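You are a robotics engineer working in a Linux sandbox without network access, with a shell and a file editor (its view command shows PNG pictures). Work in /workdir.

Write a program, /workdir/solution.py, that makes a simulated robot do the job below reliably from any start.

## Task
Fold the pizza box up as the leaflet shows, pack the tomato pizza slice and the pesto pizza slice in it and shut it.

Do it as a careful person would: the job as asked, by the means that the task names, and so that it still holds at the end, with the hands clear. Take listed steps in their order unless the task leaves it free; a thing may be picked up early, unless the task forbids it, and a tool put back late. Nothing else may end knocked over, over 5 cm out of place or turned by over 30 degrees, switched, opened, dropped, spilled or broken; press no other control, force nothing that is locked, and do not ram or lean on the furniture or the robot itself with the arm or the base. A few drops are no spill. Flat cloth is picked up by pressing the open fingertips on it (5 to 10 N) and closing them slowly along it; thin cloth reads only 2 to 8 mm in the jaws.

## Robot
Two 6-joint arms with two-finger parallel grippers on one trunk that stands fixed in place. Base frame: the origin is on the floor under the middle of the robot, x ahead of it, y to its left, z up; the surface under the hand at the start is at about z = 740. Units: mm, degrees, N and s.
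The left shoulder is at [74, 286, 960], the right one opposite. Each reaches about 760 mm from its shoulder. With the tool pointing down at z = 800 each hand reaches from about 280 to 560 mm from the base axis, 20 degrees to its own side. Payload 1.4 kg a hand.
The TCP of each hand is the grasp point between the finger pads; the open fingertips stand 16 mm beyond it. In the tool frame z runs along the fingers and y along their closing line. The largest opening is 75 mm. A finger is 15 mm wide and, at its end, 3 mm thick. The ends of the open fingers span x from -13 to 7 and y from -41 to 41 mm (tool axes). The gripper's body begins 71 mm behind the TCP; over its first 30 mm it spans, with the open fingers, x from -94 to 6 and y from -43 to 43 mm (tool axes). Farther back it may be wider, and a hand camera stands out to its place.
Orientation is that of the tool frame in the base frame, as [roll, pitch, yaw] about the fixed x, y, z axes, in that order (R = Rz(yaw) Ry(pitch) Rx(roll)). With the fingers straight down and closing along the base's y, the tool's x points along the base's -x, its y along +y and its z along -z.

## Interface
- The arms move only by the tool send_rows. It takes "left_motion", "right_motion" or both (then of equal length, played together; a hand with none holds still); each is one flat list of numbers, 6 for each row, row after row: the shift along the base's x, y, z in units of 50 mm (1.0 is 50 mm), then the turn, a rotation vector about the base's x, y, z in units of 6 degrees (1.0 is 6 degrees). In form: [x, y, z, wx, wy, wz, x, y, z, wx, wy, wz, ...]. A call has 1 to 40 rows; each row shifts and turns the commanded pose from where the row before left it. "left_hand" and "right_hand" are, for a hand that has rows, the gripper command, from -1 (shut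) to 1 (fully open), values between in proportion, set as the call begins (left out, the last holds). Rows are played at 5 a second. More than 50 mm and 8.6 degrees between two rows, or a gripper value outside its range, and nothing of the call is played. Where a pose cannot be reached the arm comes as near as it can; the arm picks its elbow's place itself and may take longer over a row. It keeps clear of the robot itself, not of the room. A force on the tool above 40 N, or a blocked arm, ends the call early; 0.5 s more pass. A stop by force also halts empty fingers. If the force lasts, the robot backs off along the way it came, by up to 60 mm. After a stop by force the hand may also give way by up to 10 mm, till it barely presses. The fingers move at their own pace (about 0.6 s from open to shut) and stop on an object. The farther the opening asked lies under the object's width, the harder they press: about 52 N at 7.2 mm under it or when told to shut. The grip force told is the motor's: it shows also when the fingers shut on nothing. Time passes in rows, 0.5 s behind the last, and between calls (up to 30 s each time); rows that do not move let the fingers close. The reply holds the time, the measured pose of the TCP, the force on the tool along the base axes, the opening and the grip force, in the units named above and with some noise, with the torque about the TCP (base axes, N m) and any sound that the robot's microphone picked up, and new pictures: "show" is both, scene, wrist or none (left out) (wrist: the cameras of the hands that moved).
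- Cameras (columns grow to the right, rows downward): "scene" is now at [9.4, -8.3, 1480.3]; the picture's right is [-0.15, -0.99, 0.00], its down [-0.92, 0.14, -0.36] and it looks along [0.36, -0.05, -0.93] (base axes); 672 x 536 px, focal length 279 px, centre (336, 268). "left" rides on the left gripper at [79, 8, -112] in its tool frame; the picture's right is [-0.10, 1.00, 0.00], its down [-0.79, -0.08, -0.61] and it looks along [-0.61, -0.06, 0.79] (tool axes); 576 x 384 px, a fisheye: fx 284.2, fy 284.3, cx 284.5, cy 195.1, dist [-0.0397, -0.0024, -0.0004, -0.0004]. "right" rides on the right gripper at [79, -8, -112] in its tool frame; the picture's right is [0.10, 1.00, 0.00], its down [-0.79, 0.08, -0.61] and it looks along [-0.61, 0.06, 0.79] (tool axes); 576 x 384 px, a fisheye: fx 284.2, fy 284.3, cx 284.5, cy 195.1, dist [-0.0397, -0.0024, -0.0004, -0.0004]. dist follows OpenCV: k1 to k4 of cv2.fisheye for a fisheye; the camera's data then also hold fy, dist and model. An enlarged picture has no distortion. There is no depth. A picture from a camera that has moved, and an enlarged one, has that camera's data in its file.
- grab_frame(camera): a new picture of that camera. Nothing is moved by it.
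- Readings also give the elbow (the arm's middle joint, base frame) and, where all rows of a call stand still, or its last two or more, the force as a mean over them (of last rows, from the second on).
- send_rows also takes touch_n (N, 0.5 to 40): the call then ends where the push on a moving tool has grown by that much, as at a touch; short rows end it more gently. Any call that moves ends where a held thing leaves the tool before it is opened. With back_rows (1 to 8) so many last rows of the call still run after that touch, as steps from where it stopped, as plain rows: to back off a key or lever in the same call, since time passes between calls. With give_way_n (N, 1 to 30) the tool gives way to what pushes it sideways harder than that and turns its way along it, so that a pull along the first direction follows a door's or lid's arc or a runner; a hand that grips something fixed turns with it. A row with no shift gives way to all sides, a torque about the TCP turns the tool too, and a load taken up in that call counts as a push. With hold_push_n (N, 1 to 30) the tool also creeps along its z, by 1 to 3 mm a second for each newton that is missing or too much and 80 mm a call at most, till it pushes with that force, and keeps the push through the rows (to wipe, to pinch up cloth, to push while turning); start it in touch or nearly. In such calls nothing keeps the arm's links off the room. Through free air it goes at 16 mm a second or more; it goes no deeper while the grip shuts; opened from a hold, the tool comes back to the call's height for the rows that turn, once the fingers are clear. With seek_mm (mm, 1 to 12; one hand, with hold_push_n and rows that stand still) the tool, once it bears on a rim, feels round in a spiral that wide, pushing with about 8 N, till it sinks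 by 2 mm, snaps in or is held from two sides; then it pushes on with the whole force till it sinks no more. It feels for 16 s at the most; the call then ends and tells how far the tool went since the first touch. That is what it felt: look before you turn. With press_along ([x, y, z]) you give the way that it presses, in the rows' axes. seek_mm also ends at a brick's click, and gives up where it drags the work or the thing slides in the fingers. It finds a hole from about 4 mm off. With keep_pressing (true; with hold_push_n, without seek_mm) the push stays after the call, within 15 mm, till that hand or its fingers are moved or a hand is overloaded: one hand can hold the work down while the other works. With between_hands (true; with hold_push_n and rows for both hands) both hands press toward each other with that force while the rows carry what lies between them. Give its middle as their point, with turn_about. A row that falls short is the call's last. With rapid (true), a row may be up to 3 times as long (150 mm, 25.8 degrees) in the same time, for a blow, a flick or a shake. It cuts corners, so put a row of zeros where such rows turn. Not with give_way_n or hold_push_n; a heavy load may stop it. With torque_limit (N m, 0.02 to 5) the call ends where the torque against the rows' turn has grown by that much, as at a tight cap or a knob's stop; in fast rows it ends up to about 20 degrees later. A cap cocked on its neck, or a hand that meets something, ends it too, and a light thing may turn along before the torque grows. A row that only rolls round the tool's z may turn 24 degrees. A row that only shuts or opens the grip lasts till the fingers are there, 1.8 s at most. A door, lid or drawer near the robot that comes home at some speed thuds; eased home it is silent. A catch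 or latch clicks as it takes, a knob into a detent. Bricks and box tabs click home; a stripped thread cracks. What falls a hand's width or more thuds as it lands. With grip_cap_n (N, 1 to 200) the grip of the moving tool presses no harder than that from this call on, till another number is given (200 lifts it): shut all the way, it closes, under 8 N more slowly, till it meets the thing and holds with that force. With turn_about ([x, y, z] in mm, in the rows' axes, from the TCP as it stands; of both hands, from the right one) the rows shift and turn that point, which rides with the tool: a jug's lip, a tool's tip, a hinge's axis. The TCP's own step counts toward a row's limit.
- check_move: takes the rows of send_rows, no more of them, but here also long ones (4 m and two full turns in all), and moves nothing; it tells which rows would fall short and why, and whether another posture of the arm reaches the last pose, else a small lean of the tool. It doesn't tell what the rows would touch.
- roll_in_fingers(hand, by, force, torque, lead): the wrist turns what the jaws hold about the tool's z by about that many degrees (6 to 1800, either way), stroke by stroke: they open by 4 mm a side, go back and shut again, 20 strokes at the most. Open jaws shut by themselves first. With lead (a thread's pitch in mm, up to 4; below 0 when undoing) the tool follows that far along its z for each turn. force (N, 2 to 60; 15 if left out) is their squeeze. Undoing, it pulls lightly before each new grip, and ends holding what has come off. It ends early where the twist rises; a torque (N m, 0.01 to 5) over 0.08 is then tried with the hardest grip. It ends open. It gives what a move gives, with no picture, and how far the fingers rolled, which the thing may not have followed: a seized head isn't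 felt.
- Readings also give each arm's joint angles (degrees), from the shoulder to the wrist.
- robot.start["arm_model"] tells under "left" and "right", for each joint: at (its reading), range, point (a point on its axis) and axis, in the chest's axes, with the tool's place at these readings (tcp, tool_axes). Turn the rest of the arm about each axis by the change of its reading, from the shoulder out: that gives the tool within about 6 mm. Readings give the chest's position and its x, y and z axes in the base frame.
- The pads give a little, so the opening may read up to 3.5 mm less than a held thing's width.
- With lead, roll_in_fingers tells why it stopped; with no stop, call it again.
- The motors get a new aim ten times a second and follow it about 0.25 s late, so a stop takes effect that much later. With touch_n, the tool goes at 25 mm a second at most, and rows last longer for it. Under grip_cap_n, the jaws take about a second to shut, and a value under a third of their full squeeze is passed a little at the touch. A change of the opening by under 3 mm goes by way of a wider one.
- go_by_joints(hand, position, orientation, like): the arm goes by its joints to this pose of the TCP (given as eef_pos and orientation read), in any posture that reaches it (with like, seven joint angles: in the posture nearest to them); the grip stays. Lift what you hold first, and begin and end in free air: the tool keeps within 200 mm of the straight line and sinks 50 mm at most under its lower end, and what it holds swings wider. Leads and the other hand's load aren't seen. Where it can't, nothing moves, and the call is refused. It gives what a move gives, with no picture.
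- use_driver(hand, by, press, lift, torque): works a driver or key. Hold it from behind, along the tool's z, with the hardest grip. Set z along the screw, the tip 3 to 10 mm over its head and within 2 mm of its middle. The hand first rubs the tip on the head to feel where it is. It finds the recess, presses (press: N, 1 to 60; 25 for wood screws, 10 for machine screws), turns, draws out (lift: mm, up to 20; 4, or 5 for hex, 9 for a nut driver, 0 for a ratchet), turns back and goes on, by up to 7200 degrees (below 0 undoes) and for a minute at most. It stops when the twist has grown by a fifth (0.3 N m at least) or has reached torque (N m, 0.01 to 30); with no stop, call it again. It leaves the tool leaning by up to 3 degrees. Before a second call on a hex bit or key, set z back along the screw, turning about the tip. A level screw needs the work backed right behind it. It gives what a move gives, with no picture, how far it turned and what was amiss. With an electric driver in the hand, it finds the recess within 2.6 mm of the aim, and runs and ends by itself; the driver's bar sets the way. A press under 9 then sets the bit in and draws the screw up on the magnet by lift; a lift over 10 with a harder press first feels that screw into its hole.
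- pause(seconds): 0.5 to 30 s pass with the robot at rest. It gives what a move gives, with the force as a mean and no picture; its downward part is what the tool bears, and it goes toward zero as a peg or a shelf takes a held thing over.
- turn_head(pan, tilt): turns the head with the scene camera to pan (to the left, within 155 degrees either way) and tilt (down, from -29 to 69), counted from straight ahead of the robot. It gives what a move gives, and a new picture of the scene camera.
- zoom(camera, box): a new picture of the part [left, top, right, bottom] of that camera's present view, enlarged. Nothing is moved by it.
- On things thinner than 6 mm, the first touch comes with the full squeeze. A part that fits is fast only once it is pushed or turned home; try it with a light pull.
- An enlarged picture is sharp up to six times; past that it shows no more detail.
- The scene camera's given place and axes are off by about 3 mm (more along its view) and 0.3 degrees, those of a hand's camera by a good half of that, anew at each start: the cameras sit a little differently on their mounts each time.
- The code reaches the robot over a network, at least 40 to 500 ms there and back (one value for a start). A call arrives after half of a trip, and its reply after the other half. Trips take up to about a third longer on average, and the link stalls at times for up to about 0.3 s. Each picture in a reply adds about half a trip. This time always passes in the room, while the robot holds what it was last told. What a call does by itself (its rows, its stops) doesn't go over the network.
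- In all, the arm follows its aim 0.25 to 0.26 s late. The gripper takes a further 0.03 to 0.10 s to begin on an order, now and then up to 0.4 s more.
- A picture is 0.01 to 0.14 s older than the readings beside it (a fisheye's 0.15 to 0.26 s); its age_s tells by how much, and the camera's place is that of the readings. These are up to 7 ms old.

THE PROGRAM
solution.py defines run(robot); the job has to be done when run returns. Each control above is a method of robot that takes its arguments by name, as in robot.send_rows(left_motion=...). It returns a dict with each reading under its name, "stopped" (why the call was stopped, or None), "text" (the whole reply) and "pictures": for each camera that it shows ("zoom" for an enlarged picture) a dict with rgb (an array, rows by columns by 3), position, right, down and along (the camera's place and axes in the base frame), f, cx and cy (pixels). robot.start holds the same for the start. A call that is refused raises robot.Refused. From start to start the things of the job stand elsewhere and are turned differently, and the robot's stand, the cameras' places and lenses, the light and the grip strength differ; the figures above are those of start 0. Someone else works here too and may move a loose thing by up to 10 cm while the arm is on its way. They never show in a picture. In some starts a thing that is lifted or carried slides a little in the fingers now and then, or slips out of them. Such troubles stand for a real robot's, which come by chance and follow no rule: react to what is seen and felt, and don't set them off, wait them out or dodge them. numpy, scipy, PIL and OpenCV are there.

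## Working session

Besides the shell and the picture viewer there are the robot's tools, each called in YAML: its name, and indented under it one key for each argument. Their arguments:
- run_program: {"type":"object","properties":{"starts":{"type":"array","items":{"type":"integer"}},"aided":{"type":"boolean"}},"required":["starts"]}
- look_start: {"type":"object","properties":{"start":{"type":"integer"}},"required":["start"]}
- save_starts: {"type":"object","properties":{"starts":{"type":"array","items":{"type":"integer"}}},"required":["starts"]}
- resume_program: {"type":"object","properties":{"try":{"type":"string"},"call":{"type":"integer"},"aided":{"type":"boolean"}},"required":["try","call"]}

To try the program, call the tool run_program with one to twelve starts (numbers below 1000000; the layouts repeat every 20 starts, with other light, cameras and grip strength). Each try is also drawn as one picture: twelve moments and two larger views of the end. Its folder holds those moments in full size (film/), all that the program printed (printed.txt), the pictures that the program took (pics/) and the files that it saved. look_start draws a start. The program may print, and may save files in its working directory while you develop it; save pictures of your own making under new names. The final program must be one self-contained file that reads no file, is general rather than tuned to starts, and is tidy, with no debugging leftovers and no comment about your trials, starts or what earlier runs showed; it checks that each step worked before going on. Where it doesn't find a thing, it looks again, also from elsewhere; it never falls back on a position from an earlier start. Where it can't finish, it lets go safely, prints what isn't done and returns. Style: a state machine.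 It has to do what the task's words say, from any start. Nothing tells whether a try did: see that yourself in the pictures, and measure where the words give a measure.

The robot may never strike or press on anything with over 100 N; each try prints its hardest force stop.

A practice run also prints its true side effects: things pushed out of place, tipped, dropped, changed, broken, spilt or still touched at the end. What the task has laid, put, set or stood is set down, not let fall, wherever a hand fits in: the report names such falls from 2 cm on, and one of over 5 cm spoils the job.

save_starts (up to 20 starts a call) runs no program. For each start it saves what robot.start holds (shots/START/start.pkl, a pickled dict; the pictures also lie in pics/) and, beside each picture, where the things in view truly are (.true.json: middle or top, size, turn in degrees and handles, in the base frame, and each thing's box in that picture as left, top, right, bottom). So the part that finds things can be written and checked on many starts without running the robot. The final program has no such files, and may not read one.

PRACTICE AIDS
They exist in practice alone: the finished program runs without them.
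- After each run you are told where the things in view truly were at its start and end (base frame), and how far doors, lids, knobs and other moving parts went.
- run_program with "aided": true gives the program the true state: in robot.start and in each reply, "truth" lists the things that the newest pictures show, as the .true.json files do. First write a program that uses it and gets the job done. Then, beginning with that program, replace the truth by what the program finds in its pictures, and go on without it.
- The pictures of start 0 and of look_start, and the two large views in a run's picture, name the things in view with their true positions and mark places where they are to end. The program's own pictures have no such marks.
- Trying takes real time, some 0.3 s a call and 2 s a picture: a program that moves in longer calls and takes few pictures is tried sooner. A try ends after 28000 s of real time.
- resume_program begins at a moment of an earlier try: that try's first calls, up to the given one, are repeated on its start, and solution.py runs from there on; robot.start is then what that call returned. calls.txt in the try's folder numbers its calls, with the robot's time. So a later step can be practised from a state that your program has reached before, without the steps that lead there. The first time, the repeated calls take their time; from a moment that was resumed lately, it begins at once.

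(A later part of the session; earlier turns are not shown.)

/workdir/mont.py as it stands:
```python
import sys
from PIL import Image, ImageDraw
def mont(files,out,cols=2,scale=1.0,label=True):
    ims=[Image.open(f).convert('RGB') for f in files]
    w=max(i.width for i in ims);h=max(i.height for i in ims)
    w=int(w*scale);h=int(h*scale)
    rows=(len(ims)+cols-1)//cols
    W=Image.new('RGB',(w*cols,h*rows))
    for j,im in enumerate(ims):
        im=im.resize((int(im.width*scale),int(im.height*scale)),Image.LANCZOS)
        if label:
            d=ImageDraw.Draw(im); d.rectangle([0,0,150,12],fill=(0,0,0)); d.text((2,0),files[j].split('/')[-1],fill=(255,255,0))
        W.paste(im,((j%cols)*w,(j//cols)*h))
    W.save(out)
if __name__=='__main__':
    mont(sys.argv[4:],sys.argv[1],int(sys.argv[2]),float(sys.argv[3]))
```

```bash
cd /workdir && cat $(ls -d runs/*|tail -1)/log.txt
```

```text
 see l tip [85.8  3.6 52.5] n 179 push [ 0.1 -0.2  0. ] ([356.0, 120.0, 741.0], 1.0, 0) 
 see l tip [86.   1.2  9. ] n 153 push [-0.1 -0.3 -0.3] ([356.0, 120.0, 741.0], 1.0, 0) 
press in [-33.1   2.7   1.2] w 74.6 g 0.1 roll -2.6 dq [ 3.8 -1.7  3.3] F [-4.  -0.2 15.4] M [-1.1 -5.6 -0.3] ([356.0, 120.0, 741.0], 1.0, 0) 
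shut in [-27.6   3.    0.9] w 64.6 g 10.2 roll -2.0 dq [ 3.7 -1.2  3.4] F [ 0.8 -0.1 12.4] M [-0.8  4.1 -0.7] ([358.0, 120.0, 741.0], 1.0, 0) right side 0
roll in [-31.6   4.6  -1.3] w 56.6 g 0.0 roll 13.8 dq [5.1 5.7 4.6] F [ 0.8 -0.1 18.5] M [-0.2  5.2 -1. ] ([358.0, 121.0, 741.0], 1.0, 0) right side 6
open in [-30.5   3.6   2. ] w 74.8 g 0.2 roll 15.1 dq [1.5 2.5 0. ] F [ 0.8 -1.3  2.6] M [-0.2 -0.2  0.1] ([356.0, 121.0, 741.0], 1.0, 0) right side 6
clear ([356.0, 122.0, 741.0], 1.0, 0) right side 6
press in [-3.   2.   0.5] w 48.0 g 0.3 roll -2.1 dq [ 4.2 -1.3  4.3] F [ 0.1 -0.2 15.3] M [-0.1  4.1 -0.1] ([356.0, 122.0, 741.0], 1.0, 0) right side 6
shut in [-3.5  1.2  0.4] w 38.4 g 14.3 roll -2.2 dq [ 4.6 -1.3  5.2] F [ 0.7 -0.7 18.3] M [-0.1  3.1 -0.3] ([356.0, 122.0, 741.0], 1.0, 0) right side 6
roll in [-4.5  0.9 -0.3] w 36.7 g 16.0 roll 7.4 dq [5.3 3.8 5.3] F [ 0.1  0.9 19.6] M [-0.4  4.7 -1.7] ([356.0, 122.0, 741.0], 1.0, 0) right side 16
roll in [-4.2  2.1 -1.7] w 33.9 g 14.6 roll 18.8 dq [4.2 8.1 3.2] F [ 2.5 -0.5 15.3] M [ 0.3  3.7 -0.3] ([356.0, 122.0, 741.0], 1.0, 0) right side 28
roll in [-3.3  1.7 -0.7] w 32.9 g 16.2 roll 31.1 dq [ 3.2 10.4  1.1] F [ 2.6 -1.4 10.8] M [ 0.9  2.3 -0.9] ([356.0, 122.0, 741.0], 1.0, 0) right side 40
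open in [-0.5  0.4  3. ] w 49.6 g 0.2 roll 32.3 dq [0.5 3.1 0.1] F [ 1.9 -1.6  0.5] M [ 0.   0.4 -0.2] ([354.0, 122.0, 741.0], 1.0, 0) right side 15
clear ([354.0, 122.0, 742.0], 1.0, 0) right side 15
pinch 15.9 6.881230120285196 52.1 13.7230543250014
under in [15.  -0.1 13.6] w 23.9 g 0.2 roll -20.5 dq [ 0.3  0.7 -0.4] F [ 3.3 -0.4  0.8] M [ 0.5 -0.3 -0.1] ([354.0, 122.0, 742.0], 1.0, 0) right side 15
pinch in [20.1 -0.5 21.2] w 4.8 g 55.1 roll -23.4 dq [ 2.2 -4.6  3.1] F [1.8 1.  8.1] M [ 0.6  4.2 -1. ] ([352.0, 122.0, 741.0], 0.0, 0) right side 39
turn in [13.1 -0.5 27.6] w 3.7 g 55.0 roll -12.0 dq [ 1.5 -1.8  3.6] F [ 2.6 -0.8  8. ] M [ 2.1  3.7 -1.7] ([352.0, 122.0, 741.0], 0.0, 0) right side 58
turn in [ 3.2 -0.5 31.2] w 2.9 g 55.2 roll -0.8 dq [ 1.6 -1.9  3.6] F [ 1.4 -0.3 10.4] M [ 1.3  3.3 -1.2] ([352.0, 122.0, 741.0], 0.0, 0) right side 77
turn in [-6.2 -0.4 31.1] w 2.1 g 54.8 roll 10.8 dq [ 1.8 -1.   3.8] F [-1.8 -0.1  9.9] M [2.8 2.6 0.1] ([352.0, 122.0, 741.0], 0.0, 0) right side 95
turn in [-13.7  -0.2  28.8] w 2.3 g 55.2 roll 23.2 dq [2.1 0.6 3.4] F [-3.6  0.7 10.6] M [2.8 1.9 0.6] ([352.0, 122.0, 741.0], 1.0, 0) right side 109
turn in [-16.2  -0.3  24.9] w 2.1 g 55.2 roll 36.1 dq [1.7 3.  2.7] F [-0.7 -0.8  5.9] M [ 1.4  1.  -0.4] ([357.0, 121.0, 741.0], 1.0, 0) right side 123
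back in [-5.6 -1.5 28.6] w 2.1 g 55.5 roll 25.3 dq [0.9 2.3 1.8] F [-1.6  2.4  3.7] M [-2.6  0.2 -1. ] ([362.0, 118.0, 742.0], 2.0, 0) right side 113
back in [ 1.4 -2.  31. ] w 1.9 g 54.9 roll 13.1 dq [1.2 1.5 2.6] F [-1.7  0.   3.8] M [-1.9  0.8 -0.3] ([362.0, 117.0, 741.0], 2.0, 0) right side 101
back in [ 8.3 -3.3 32.4] w 1.9 g 55.6 roll 0.8 dq [1.4 0.2 3.1] F [-1.9 -0.1  3.6] M [-2.7  0.5  0.1] ([363.0, 117.0, 742.0], 1.0, 0) right side 89
open in [-5.4 -2.1 32. ] w 29.9 g 0.1 roll 0.9 dq [ 0.1  0.1 -0.1] F [-2.4  0.   0.2] M [ 0.3 -0.4  0.2] ([361.0, 117.0, 742.0], 1.0, 0) right side 65
clear ([359.0, 118.0, 742.0], 1.0, 0) right side 63
pinch 63.3 22 18.700000000000003 10.613784530303075
under in [-9.3  3.3  9.7] w 21.1 g 0.2 roll -8.7 dq [-0.7 -0.1 -0.3] F [ 1.3  0.5 -0.1] M [ 0.   0.4 -0.1] ([359.0, 118.0, 742.0], 1.0, 0) right side 63
pinch in [1.6 3.8 8.5] w 2.1 g 55.1 roll -9.2 dq [ 0.9 -1.   0.7] F [-1.7  1.2  2.6] M [-0.3  0.7 -0.1] ([361.0, 118.0, 741.0], 0.0, 0) right side 80
turn in [0.2 5.  7.9] w 2.1 g 54.6 roll 1.4 dq [1.3 0.5 1. ] F [ 2.2 -2.5  6. ] M [5.  1.2 0. ] ([361.0, 119.0, 742.0], 0.0, 0) right side 91
turn in [-1.   5.2  7. ] w 2.1 g 56.1 roll 11.9 dq [1.1 1.6 0.4] F [ 0.7 -2.8  6.6] M [4.2 1.  0.3] ([360.0, 119.0, 741.0], 0.0, 0) right side 101
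turn in [-3.9  5.6  6. ] w 2.1 g 54.8 roll 22.1 dq [1.1 2.5 0.2] F [ 1.8 -1.6  6.4] M [ 3.7  0.8 -0.1] ([359.0, 120.0, 741.0], 0.0, 0) right side 111
turn in [-6.5  5.6  5. ] w 2.1 g 54.8 roll 32.6 dq [ 1.3  3.6 -0.1] F [0.6 0.4 2.5] M [ 0.7  0.4 -2.1] ([359.0, 121.0, 741.0], 0.0, 0) right side 122
turn in [-7.4  6.3  3.7] w 2.1 g 55.2 roll 42.6 dq [ 1.6  3.4 -0.2] F [ 1.9 -0.1  3.2] M [ 2.2  0.6 -0.8] ([358.0, 121.0, 741.0], 0.0, 0) right side 132
back in [-5.3  6.3  5.4] w 2.1 g 55.2 roll 33.1 dq [ 0.7  2.5 -0.7] F [-0.7  1.   3. ] M [-1.1  0.3 -1.3] ([359.0, 120.0, 741.0], 1.0, 0) right side 122
back in [-5.9  6.   6.2] w 2.1 g 54.9 roll 22.4 dq [ 0.9  1.9 -0.4] F [-1.   0.4  2.2] M [-1.   0.   0.1] ([358.0, 120.0, 742.0], 1.0, 0) right side 112
back in [-4.5  7.2  7.1] w 2.1 g 54.8 roll 11.7 dq [1.1 1.2 0.2] F [-1.6  1.4  2.2] M [-0.7 -0.1 -0.3] ([357.0, 120.0, 741.0], 1.0, 0) right side 101
open in [-17.1   7.9   4.9] w 30.1 g 0.3 roll 11.8 dq [0.1 0.  0.1] F [ 0.8 -0.2  0.1] M [ 0.   0.2 -0.2] ([355.0, 120.0, 741.0], 1.0, 0) right side 74
clear ([353.0, 121.0, 741.0], 1.0, 0) right side 71
```

```bash
cd /workdir && ls runs/024_start6/pics/*left.png | tr '\n' ' '; f=$(ls runs/024_start6/pics/*left.png | tail -1); g=$(ls runs/024_start6/pics/*left.png | tail -13 | head -1);  k=$(ls runs/024_start6/pics/*left.png | tail -25 | head -2); python3 mont.py /tmp/m0.png 2 1.1 $f $g $k
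```

```text
runs/024_start6/pics/000_left.png runs/024_start6/pics/004_left.png runs/024_start6/pics/006_left.png runs/024_start6/pics/008_left.png runs/024_start6/pics/009_left.png runs/024_start6/pics/011_left.png runs/024_start6/pics/012_left.png runs/024_start6/pics/013_left.png runs/024_start6/pics/018_left.png runs/024_start6/pics/019_left.png runs/024_start6/pics/020_left.png runs/024_start6/pics/021_left.png runs/024_start6/pics/022_left.png runs/024_start6/pics/023_left.png runs/024_start6/pics/024_left.png runs/024_start6/pics/028_left.png runs/024_start6/pics/029_left.png runs/024_start6/pics/030_left.png runs/024_start6/pics/031_left.png runs/024_start6/pics/032_left.png runs/024_start6/pics/033_left.png runs/024_start6/pics/034_left.png runs/024_start6/pics/035_left.png runs/024_start6/pics/036_left.png runs/024_start6/pics/037_left.png runs/024_start6/pics/038_left.png runs/024_start6/pics/039_left.png runs/024_start6/pics/043_left.png runs/024_start6/pics/044_left.png runs/024_start6/pics/045_left.png runs/024_start6/pics/046_left.png runs/024_start6/pics/047_left.png runs/024_start6/pics/048_left.png runs/024_start6/pics/049_left.png runs/024_start6/pics/050_left.png runs/024_start6/pics/051_left.png runs/024_start6/pics/052_left.png runs/024_start6/pics/053_left.png runs/024_start6/pics/054_left.png 
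```

View /tmp/m0.png

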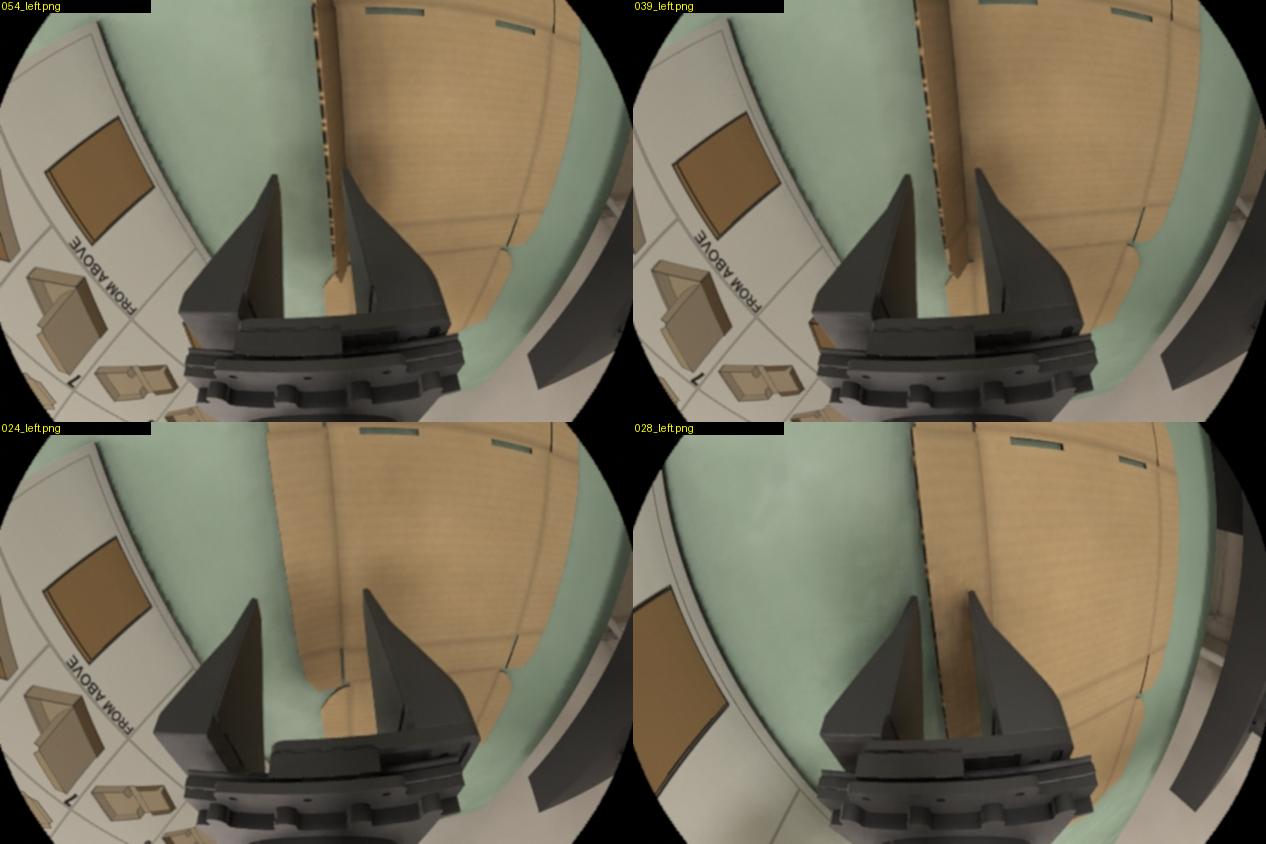

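```bash
cd /workdir; ls; wc -l dev/*.py; cat dev/lib0.py
```

```text
b.sh
dev
geo.py
mont.py
pics
rect.py
runs
shots
solution.py
start0
   20 dev/e1.py
   49 dev/e2.py
   26 dev/e3.py
   94 dev/lib0.py
   14 dev/map.py
   42 dev/model.py
   43 dev/t1.py
   16 dev/t2.py
   27 dev/t3.py
   45 dev/t4.py
   15 dev/t5.py
   20 dev/t6.py
  101 dev/track0.py
  512 total
import numpy as np, cv2, time, pickle
from scipy.spatial.transform import Rotation as Rot
np.set_printoptions(precision=1,suppress=True,linewidth=200)
def rotv(v): return Rot.from_rotvec(np.radians(v)).as_matrix()
def logr(R): return np.degrees(Rot.from_matrix(R).as_rotvec())
def rpy(a): return Rot.from_euler('xyz',a,degrees=True).as_matrix()
def unit(v): v=np.asarray(v,float); return v/np.linalg.norm(v)
DOWN=np.diag([-1.,1,-1])
def proj(c,P):
    d=np.asarray(P,float)-c['position']; x=d@c['right']; y=d@c['down']; z=d@c['along']
    if c.get('model')=='fisheye':
        r=np.hypot(x,y)+1e-9; th=np.arctan2(r,z); k=c['dist']
        td=th*(1+k[0]*th**2+k[1]*th**4+k[2]*th**6+k[3]*th**8)
        return np.stack([c['f']*td*x/r+c['cx'],c['fy']*td*y/r+c['cy']],-1)
    return np.stack([c['f']*x/z+c['cx'],c['f']*y/z+c['cy']],-1)
class Halt(Exception): pass
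def run(robot):
    try: main(robot)
    except Halt as e: print('HALT',e)
class Kin:
    def __init__(s,m,chest=(0,0,960)):
        i=[0,1,3,4,5,6]
        s.q0=np.array(m['at'])[i]; s.ax=np.array([unit(m['axis'][k]) for k in i]); s.pt=np.array(m['point'])[i]+chest
        s.lim=np.array(m['range'])[i]; s.p0=np.array(m['tcp'])+chest
        U,_,V=np.linalg.svd(np.array(m['tool_axes']).T); s.R0=U@V
        s.K=[np.array([[0,-a[2],a[1]],[a[2],0,-a[0]],[-a[1],a[0],0]]) for a in s.ax]; s.K2=[k@k for k in s.K]
    def fk(s,q,full=False):
        R=np.eye(3); t=np.zeros(3); A=[];P=[]
        d=np.radians(q-s.q0)
        for k in range(6):
            A.append(R@s.ax[k]); P.append(R@s.pt[k]+t)
            E=np.eye(3)+np.sin(d[k])*s.K[k]+(1-np.cos(d[k]))*s.K2[k]
            t=t+R@(s.pt[k]-E@s.pt[k]); R=R@E
        p=R@s.p0+t; R=R@s.R0
        if full: return p,R,np.array(A),np.array(P)
        return p,R
    def jac(s,q):
        p,R,A,P=s.fk(q,True); return p,R,np.vstack([np.cross(A,p-P).T,A.T*200])
    def ik(s,p,R,q,n=40,margin=0):
        q=np.array(q,float)
        for _ in range(n):
            a,B,J=s.jac(q); e=np.r_[p-a,np.radians(logr(R@B.T))*200]
            if np.abs(e).max()<0.05: break
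            dq=np.degrees(np.linalg.solve(J.T@J+25*np.eye(6),J.T@e)); m=np.abs(dq).max()
            q=np.clip(q+dq*min(1,20/m),s.lim[:,0]+margin,s.lim[:,1]-margin)
        return q,np.linalg.norm(e)
class Bot:
    def __init__(s,robot):
        s.r=robot; s.last=dict(robot.start); s.cmd={h:s.pose(h) for h in('left','right')}
    def pose(s,h): return np.array(s.last[h+'_eef_pos']),rpy(s.last[h+'_orientation'])
    def q(s,h): return np.array(s.last[h+'_joint angles'])[[0,1,3,4,5,6]]
    def F(s,h): return np.array(s.last[h+'_wrist_force'])
    def take(s,r):
        s.last.update(r)
        for l in r['text'].split('\n'):
            if not l.startswith(('time_s','left_','right_','chest','head pan','left joints allow','right joints allow','stops so far')): print('  NOTE',l)
        return r
    def rows(s,h,way,step=30,ang=6):
        p,R=s.cmd[h]; out=[]
        for p1,R1 in way:
            p1=np.asarray(p1,float); w=logr(R1@R.T); n=max(1,int(np.ceil(max(np.linalg.norm(p1-p)/step,np.linalg.norm(w)/ang))))
            out+=[np.r_[(p1-p)/n/50,w/n/6]]*n; p,R=p1,R1
        s.cmd[h]=(p,R); return out
    def go(s,step=30,ang=6,still=0,**k):
        rows={h:s.rows(h,k.pop(h),step,ang) for h in('left','right') if h in k}
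        n=max(len(v) for v in rows.values())+still
        for h in rows: rows[h]+=[np.zeros(6)]*(n-len(rows[h]))
        for i in range(0,n,40):
            r=s.take(s.r.send_rows(**{h+'_motion':[float(x) for x in np.ravel(v[i:i+40])] for h,v in rows.items()},**k))
            if r['stopped']:
                if getattr(s,'strict',True): raise Halt(r['stopped'])
                break
        return r
    def show(s,h,tag=''):
        p,R=s.pose(h); c,C=s.cmd[h]
        print(tag,h,'t',s.last['time_s'],'p',p,'err',p-c,logr(R@C.T),'F',s.F(h),'w',s.last[h+'_grip_width'])
    def zoom(s,P,half):
        c=s.scene; u=proj(c,P); hh=half*536/672
        return s.r.zoom(camera='scene',box=[float(x) for x in (max(0,u[0]-half),max(0,u[1]-hh),min(672,u[0]+half),min(536,u[1]+hh))])['pictures']['zoom']
_log=open('log.txt','w')
def print(*a):
    _log.write(' '.join(str(x) for x in a)+'\n'); _log.flush()
def frame(z,x):
    z=unit(z); x=np.asarray(x,float); x=unit(x-z*(x@z)); return np.stack([x,np.cross(z,x),z],1)
def truth(r): return {t['name'].replace('pizza box ','').replace('pizza box','box'):t for t in r.get('truth',[])}
def angles(r):
    T=truth(r); b=T.get('box',{})
    return str((b.get('centre'),b.get('yaw'),b.get('tilt')))+' '+', '.join('%s %d'%(n,t['now']) for n,t in sorted(T.items()) if 'now' in t and abs(t['now'])>0.5)
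def touch(b,h,d,n=3,dist=30,step=3):
    p,R=b.cmd[h]; e=p-b.pose(h)[0]
    r=b.go(**{h:[(p+unit(d)*dist,R)]},step=step,touch_n=n)
    if r['stopped']: b.cmd[h]=(b.pose(h)[0],R)
    b.show(h,'touch'); return r
TIP=np.array([0,0,16.])
```

```bash
cd /workdir; cat dev/model.py dev/track0.py dev/e2.py; cat b.sh mont.py; nproc
```

```text
from scipy import ndimage
HALF=1.5
def mirror(P): return [(-x,y) for x,y in P[::-1]]
def both(P): return P+mirror(P)
_side=[(81.5,-83.2),(118,-83.2),(118,83.2),(81.5,83.2)]
_fear=[(84,-83.2),(84,-129.3),(106.5,-129.3),(116.2,-110),(116.2,-83.2)]
_bear=[(84,83.2),(116.2,83.2),(116.2,108),(106.5,127.6),(84,127.6)]
_wing=[(77,130),(82,131),(88,135),(95,143.5),(106,161.5),(106,268.8),(77,280)]
# name: parent, point on hinge, hinge axis, outline (counter-clockwise)
PANELS={
 'base':(None,None,None,both([(81.5,-86.6),(81.5,86.6)])),
 'side+':('base',(81.5,0),(0,-1),_side),'side-':('base',(-81.5,0),(0,1),mirror(_side)),
 'fear+':('side+',(0,-83.2),(-1,0),_fear),'fear-':('side-',(0,-83.2),(-1,0),mirror(_fear)),
 'bear+':('side+',(0,83.2),(1,0),_bear),'bear-':('side-',(0,83.2),(1,0),mirror(_bear)),
 'front':('base',(0,-86.6),(-1,0),both([(82.5,-123.7),(82.5,-91),(81,-86.6)])),
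 'top':('front',(0,-123.7),(-1,0),both([(78,-130.5),(78,-123.7)])),
 'inner':('top',(0,-130.5),(-1,0),both([(26,-164),(28,-167),(60,-167),(62,-164),(75,-164),(78,-130.5)])),
 'back':('base',(0,86.6),(1,0),both([(81,86.6),(81,123.7)])),
 'lid':('back',(0,123.7),(1,0),both([(77,123.7),(77,286.9)])),
 'wing+':('lid',(77,0),(0,-1),_wing),'wing-':('lid',(-77,0),(0,1),mirror(_wing)),
 'flap':('lid',(0,286.9),(1,0),both([(71.5,286.9),(60.3,315.5)])),
}
SLOTS=[[(26,-81.7),(26,-77),(62.5,-77),(62.5,-81.7)]]; SLOTS.append(mirror(SLOTS[0]))
def inside(P,poly):
    P=np.asarray(P); x,y=P[...,0],P[...,1]; r=np.zeros(x.shape,bool)
    for (a,b),(c,d) in zip(poly,poly[1:]+poly[:1]):
        if b!=d: r^=((b>y)!=(d>y))&(x<(c-a)*(y-b)/(d-b)+a)
    return r
def on_blank(P):
    r=np.zeros(np.shape(P)[:-1],bool)
    for v in PANELS.values(): r|=inside(P,v[3])
    for s in SLOTS: r&=~inside(P,s)
    return r
def samples(gap=4):
    out=[]
    for name,poly in [(n,v[3]) for n,v in PANELS.items()]+[('base',s) for s in SLOTS]:
        for k,(a,b) in enumerate(zip(poly,poly[1:]+poly[:1])):
            a=np.array(a,float);b=np.array(b,float); L=np.linalg.norm(b-a); t=(b-a)/L; nrm=np.array([t[1],-t[0]])
            if L<4.5: continue
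            n=max(1,int((L-2)/gap))
            for s in (np.arange(n)+.5)/n*(L-2)+1: out.append((name,tuple(a)+tuple(b),a+t*s,t,nrm))
    return out
S=samples(); P=np.array([s[2] for s in S]); N=np.array([s[4] for s in S]); Tn=np.array([s[3] for s in S])
keep=~on_blank(P+N*1.0)&~on_blank(P+N*3.5); S=[s for s,k in zip(S,keep) if k]; P,N,Tn=P[keep],N[keep],Tn[keep]
zz=lambda A,v:np.c_[A,np.full(len(A),v)]
def track(c,R,t,reach=(30,16,8,4,3,3),prior=(30,6),dof=None):
    """R,t: box frame in camera's base frame"""
    im=c['rgb'].astype(np.float32); im=cv2.GaussianBlur(im,(0,0),0.8)
    f=im[...,0]-im[...,1]; lum=im.max(2); H,Wd=f.shape
    R0,t0=R.copy(),t.copy(); piv=c['position']+c['along']*150
    for r in reach:
      cam=R.T@(c['position']-t)
      facing=((cam[:2]-P)*N).sum(1)>0
      X=zz(P,np.where(facing,-HALF,HALF)); Xw=X@R.T+t
      u=proj(c,Xw); tg=proj(c,Xw+zz(Tn,0)@R.T*.5)-u; n=np.c_[tg[:,1],-tg[:,0]]; n/=np.linalg.norm(n,axis=1)[:,None]+1e-9
      n*=np.sign(((proj(c,Xw+zz(N,0)@R.T*.5)-u)*n).sum(1))[:,None]
      s=np.arange(-r-3,r+3.1,.5); U=(u[:,None]+n[:,None]*s[None,:,None]).astype(np.float32)
      pr=cv2.remap(f,U[...,0],U[...,1],cv2.INTER_LINEAR,borderMode=cv2.BORDER_REPLICATE); L=cv2.remap(lum,U[...,0],U[...,1],cv2.INTER_LINEAR,borderValue=0)
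      g=pr[:,:-12]-pr[:,12:]; g1=pr[:,4:-8]-pr[:,8:-4]; Lm=np.minimum(L[:,:-12],L[:,12:])
      sc=np.where((Lm>55)&(pr[:,12:]<0)&(pr[:,:-12]>3),g1,0); k=np.clip(sc.argmax(1),1,sc.shape[1]-2); i=np.arange(len(k))
      a,b_,c_=g1[i,k-1],g1[i,k],g1[i,k+1]; d=s[6:-6][k]+.5*np.clip(.5*(a-c_)/np.minimum(a-2*b_+c_,-1e-6),-1,1)
      ok=(sc[i,k]>5)&(g[i,k]>14)&((Xw-c['position'])@c['along']>20)&(u[:,0]>3)&(u[:,0]<Wd-3)&(u[:,1]>3)&(u[:,1]<H-3)
      goal=(u*n).sum(1)+d
      for it in range(4):
        Xw=X@R.T+t; u=proj(c,Xw); e=goal-(u*n).sum(1)
        G=np.stack([((proj(c,Xw+v*.1)-u)*n).sum(1)*10 for v in np.eye(3)],1)
        J=np.c_[G,np.cross(Xw-piv,G)*np.pi/180]
        sg=max(.5,r/4/(1+it*.5)); w=ok/(1+(e/sg)**2)**2/sg**2*np.where(facing,.3,1)
        dR=R@R0.T; x0=np.r_[dR@(piv-t0)+t-piv,logr(dR)]; Pm=np.diag([prior[0]**-2.]*3+[prior[1]**-2.]*3)*5
        A=J.T@(J*w[:,None])+Pm; dx=np.linalg.solve(A,J.T@(w*e)-Pm@x0)
        E=rotv(dx[3:]); R=E@R; t=E@(t-piv)+piv+dx[:3]
    good=ok&(np.abs(e)<1)
    return R,t,dict(e=e,ok=ok,good=good,u=u,cov=np.linalg.inv(A)*2,mm=e/np.abs((G*(zz(N,0)@R.T)).sum(1)),facing=facing)
def finger_fit(c,p,R,width,G=(3,7.1,.2,-.25,15.8)):
    lum=cv2.GaussianBlur(c['rgb'].astype(np.float32).mean(2),(0,0),.6); g=width/2
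    X=[];N=[];grp=[]
    for s in(-1,1):
        for f in np.linspace(0.05,1,10):
            X.append([6,s*(g+G[0]+(G[1]-G[0])*f),15-23*f]);N.append([0,s,0]);grp.append((0,f))
            X.append([-6-16*f,s*(g+G[2]+(G[3]-G[2])*f),15-23*f]);N.append([0,-s,0]);grp.append((1,f))
        for y in(1.2,1.5,1.8): X.append([6,s*(g+y),G[4]]);N.append([0,0,1]);grp.append((2,0))
    X=np.array(X);N=np.array(N,float);grp=np.array(grp);d=np.zeros(3)
    T=np.where(grp[:,:1]==0,[0,0,-23.]+N*(G[1]-G[0]),np.where(grp[:,:1]==1,[-16,0,-23.],[0,1.,0]))
    pr=lambda Y:proj(c,p+(Y+d)@R.T)
    for r in(12,6,3,2):
        u=pr(X); t=pr(X+T*.02)-u; n=np.c_[t[:,1],-t[:,0]]; n/=np.linalg.norm(n,axis=1)[:,None]; n*=np.sign(((pr(X+N*.5)-u)*n).sum(1))[:,None]
        s=np.arange(-r-1,r+1.1,.25); U=(u[:,None]+n[:,None]*s[None,:,None]).astype(np.float32)
        L=cv2.remap(lum,U[...,0],U[...,1],cv2.INTER_LINEAR); gr=(L[:,8:]-L[:,:-8])*(L[:,:-8]<90); k=gr.argmax(1); i=np.arange(len(k))
        w=np.maximum(gr-gr[i,k][:,None]*.6,0)*(np.abs(np.arange(gr.shape[1])-k[:,None])<8); off=(w*s[4:-4]).sum(1)/(w.sum(1)+1e-9); ok=gr[i,k]>10
        J=np.stack([((pr(X+v*.1)-u)*n).sum(1)*10 for v in np.eye(3)],1); x=np.zeros(3)
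        for it in range(5):
            e=off-J@x; wt=ok/(1+(e/max(.4,r/3/(1+it)))**2)
            x=np.linalg.solve(J.T@(J*wt[:,None])+np.eye(3)*.02,J.T@(wt*off)-.02*d)
        d=d+x
    e=(off-J@x)/np.abs((J*N).sum(1))
    return d,e,ok,grp
KQ=np.array([80,80,80,10,10,10.])
class Exp(Bot):
    """poses in the box frame (z above the table), of the fingertip centre"""
    def __init__(s,robot,box=None):
        super().__init__(robot); s.scene=robot.start['pictures'].get('scene')
        s.r0=robot.grab_frame(camera='scene'); s.scene=s.r0['pictures']['scene']
        if box is None: T=truth(s.r0)['box']; box=T['centre'][:2]+[T['yaw']]
        s.o=np.array([box[0],box[1],740.]); s.B=rotv([0,0,box[2]])
        s.c={h:(np.zeros(3),np.eye(3)) for h in s.cmd}
        if 'arm_model' in robot.start:
            s.am=robot.start['arm_model']; s.mount={h:finger_fit(robot.start['pictures'][h],*s.pose(h),s.last[h+'_grip_width'])[0] for h in s.cmd}
        s.K={h:Kin(s.am[h]) for h in s.cmd}
    def true(s,h,pose=None):
        p,R=pose or s.pose(h); dp,E=s.c[h]; R=s.B.T@E@R; return s.B.T@(p+dp-s.o)+R@TIP,R
    def raw(s,h,t,R):
        dp,E=s.c[h]; return s.o+s.B@(np.asarray(t,float)-R@TIP)-dp,E.T@s.B@R
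    def loaded(s,h,t,R,F=None,at=TIP):
        p,Rr=s.raw(h,t,R); K=s.K[h]; q,e=K.ik(p,Rr,s.q(h))
        if e>1: print('UNREACH',h,t,e,q)
        if F is None: return p,Rr
        a,B,A,P=K.fk(q,True); tau=np.cross(A,a+B@at-P)@(s.B@np.array(F,float))/1000
        a1,B1=K.fk(q+np.degrees(tau/KQ)); return p+a1-a,B1@B.T@Rr
    def force(s,h):
        K=s.K[h]; q,_=K.ik(*s.pose(h),s.q(h)); qc,_=K.ik(*s.cmd[h],q); a,B,A,P=K.fk(q,True)
        J=np.cross(A,a+B@TIP-P)/1000; w=1/np.array([.3,.5,.4,.06,.06,.06])
        return s.B.T@np.linalg.lstsq(J*w[:,None],w*KQ*np.radians(qc-q),rcond=None)[0]
    def aim(s,h): return s.true(h,s.cmd[h])
    def mv(s,**k):
        for h in('left','right'):
            if h in k: k[h]=[s.loaded(h,*w) for w in k[h]]
        return s.go(**k)
    def see(s,h,r=None,keep=True,tag=''):
        r=r or s.go(**{h:[s.cmd[h]]},show='wrist'); c=r['pictures'][h]; p,Rt=s.pose(h); dp,E=s.c[h]; t0=s.o+[0,0,1.5]
        R,t,I=track(c,E.T@s.B,E.T@(t0-p-dp)+p,reach=(30,16,8,4,3,3))
        E=s.B@R.T; old=s.c[h]; s.c[h]=(E@(p+Rt@s.mount[h]-t)+t0-p,E); tt,RR=s.true(h)
        print(tag,'see',h[0],'tip',tt,'n',I['good'].sum(),'push',s.force(h),angles(r))
        if not keep: s.c[h]=old
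        return tt,RR
    def st(s,h,tag=''):
        print(tag,h[0],'tip',s.true(h)[0],'push',s.force(h),'w',s.last[h+'_grip_width'])
    def put(s,h,t,R,n=2,**k):
        s.mv(**{h:[(t,R)]},**k)
        for i in range(n):
            a,A=s.aim(h); b,Bm=s.true(h); s.mv(**{h:[(a+(t-b)*.8,R)]})
def ori(yaw=0,az=0,tilt=0):
    """fingers lean by tilt so that the tip points toward azimuth az; tool x points to azimuth yaw+180"""
    return rotv(tilt*np.array([np.sin(np.radians(az)),-np.cos(np.radians(az)),0]))@rotv([0,0,yaw])@DOWN
def main(robot):
    b=Exp(robot,(356,120,.8)); h='left'
    grip=lambda w:2*w/75-1
    H=np.array([81.5,0,0]); n=np.array([1.,0,0]); Z=np.array([0,0,1.]); ax=np.cross(n,Z); L=36.5
    R0=ori(90); s=np.sign(R0[:,1]@n)
    roll=lambda a,be=0:rotv(ax*a)@rotv(n*be)@R0
    sin=lambda a:np.sin(np.radians(a)); cos=lambda a:np.cos(np.radians(a))
    def pose(d,w,a,P,frac=1,z=3):
        R=roll(a); return (H-n*d+Z*(z+3*sin(max(a,0)))+R@[0,s*w/2,0],R,[0,0,-P],np.array([0,-s*w/2*frac,16]))
    def log(tag,r):
        w=b.last['left_grip_width']; t,R=b.true(h); K=b.K[h]; q,_=K.ik(*b.pose(h),b.q(h)); qc,_=K.ik(*b.cmd[h],q)
        print(tag,'in',t-R@[0,s*w/2,0]-H,'w',w,'g',b.last['left_grasp_force'],'roll %.1f'%(logr(R@R0.T)@ax),'dq',(qc-q)[[1,3,4]],'F',b.F(h),'M',np.array(b.last[h+'_moment'])*10,angles(r))
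        return r
    def do(tag,*way,**k): return log(tag,b.mv(left=list(way),step=15,show='both',**k))
    def locate(r):
        T=truth(r); b.o[:2]=T['box']['centre'][:2]; b.B=rotv([0,0,T['box']['yaw']]); return T['right side']['now']
    def clear(a,w):
        t,R=b.true(h); r=b.mv(left=[(t+Z*4,R),(t+Z*4-R[:,2]*30,R),(H+n*15+Z*70,roll(0))],step=10,show='both'); print('clear',angles(r)); return locate(r)
    d=33; w=75; P=22; W=lambda:b.last['left_grip_width']
    b.mv(left=[([80,0,100],ori(45)),pose(d,w,-3,0,z=55)],left_hand=grip(w)); b.see(h)
    b.mv(left=[pose(d,w,-3,0,z=9)]); b.see(h)
    b.mv(left=[pose(d,w,-3,0,z=1)])
    do('press',pose(d,w,-3,14,.7))
    do('shut',pose(d,68,-3,14,.8),left_hand=-1,grip_cap_n=8,still=3)
    b.mv(left=[pose(d,W(),-2,P)],step=10); w0=W()
    do('roll',pose(d,w0,14,P,1.2),left_hand=grip(w0-10),grip_cap_n=18)
    do('open',pose(d,75,14,5),left_hand=grip(75),still=1)
    th=clear(14,75); w=48; d=3
    b.mv(left=[pose(d,w,-2,0,z=14)],left_hand=grip(w)); b.put(h,*pose(d,w,-2,0,z=6)[:2],n=1)
    b.mv(left=[pose(d,w,-2,0,z=1)]); do('press',pose(d,w,-2,16,.8))
    do('shut',pose(d,38,-2,18,.9),left_hand=grip(28),grip_cap_n=14,still=3)
    do('roll',pose(1,36,8,20),left_hand=grip(28),grip_cap_n=18)
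    do('roll',pose(1,36,20,18)); do('roll',pose(1,36,32,14))
    do('open',pose(1,50,32,3),left_hand=grip(50),grip_cap_n=200)
    th=clear(32,50)
    for al,be,aend in ((22,-15,40),(8,0,45)):
        Eb=np.array([L*cos(th)+1.5*sin(th),1.5+L*sin(th)-1.5*cos(th)]); zo=3*sin(al)+6*abs(sin(be))+1
        hc=min((Eb[1]-zo)/cos(al),22); O=Eb-hc*np.array([sin(al),cos(al)]); m=90-al-th; wf=hc*np.tan(np.radians(m))+3/cos(m); print('pinch',th,hc,m,wf)
        R=roll(-al,be); at=lambda w,ds=0,dz=0:(H+n*(O[0]+ds)+Z*(O[1]+dz)-R@[0,s*w/2,0],R)
        w=wf+10
        b.mv(left=[at(w,8,25)],left_hand=grip(w)); b.put(h,*at(w,6,1),n=1); do('under',at(w,-1,0))
        do('pinch',(*at(wf,0,0),[0,0,-4]),left_hand=-1,grip_cap_n=200,still=3)
        t0,R1=b.true(h); C=H+Z*1.5
        for a in np.linspace(0,aend+al,6)[1:]:
            E=rotv(ax*a); do('turn',(C+E@(t0-C),E@R1,[0,0,-5]))
        for a in np.linspace(0,aend+al,6)[::-1][1:4]:
            E=rotv(ax*a); do('back',(C+E@(t0-C),E@R1,[0,0,-3]))
        do('open',b.true(h),left_hand=grip(30))
        th=clear(0,0)
cat dev/lib0.py dev/model.py dev/track0.py dev/${1:-e1}.py > solution.py
import sys
from PIL import Image, ImageDraw
def mont(files,out,cols=2,scale=1.0,label=True):
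    ims=[Image.open(f).convert('RGB') for f in files]
    w=max(i.width for i in ims);h=max(i.height for i in ims)
    w=int(w*scale);h=int(h*scale)
    rows=(len(ims)+cols-1)//cols
    W=Image.new('RGB',(w*cols,h*rows))
    for j,im in enumerate(ims):
        im=im.resize((int(im.width*scale),int(im.height*scale)),Image.LANCZOS)
        if label:
            d=ImageDraw.Draw(im); d.rectangle([0,0,150,12],fill=(0,0,0)); d.text((2,0),files[j].split('/')[-1],fill=(255,255,0))
        W.paste(im,((j%cols)*w,(j//cols)*h))
    W.save(out)
if __name__=='__main__':
    mont(sys.argv[4:],sys.argv[1],int(sys.argv[2]),float(sys.argv[3]))
2
```

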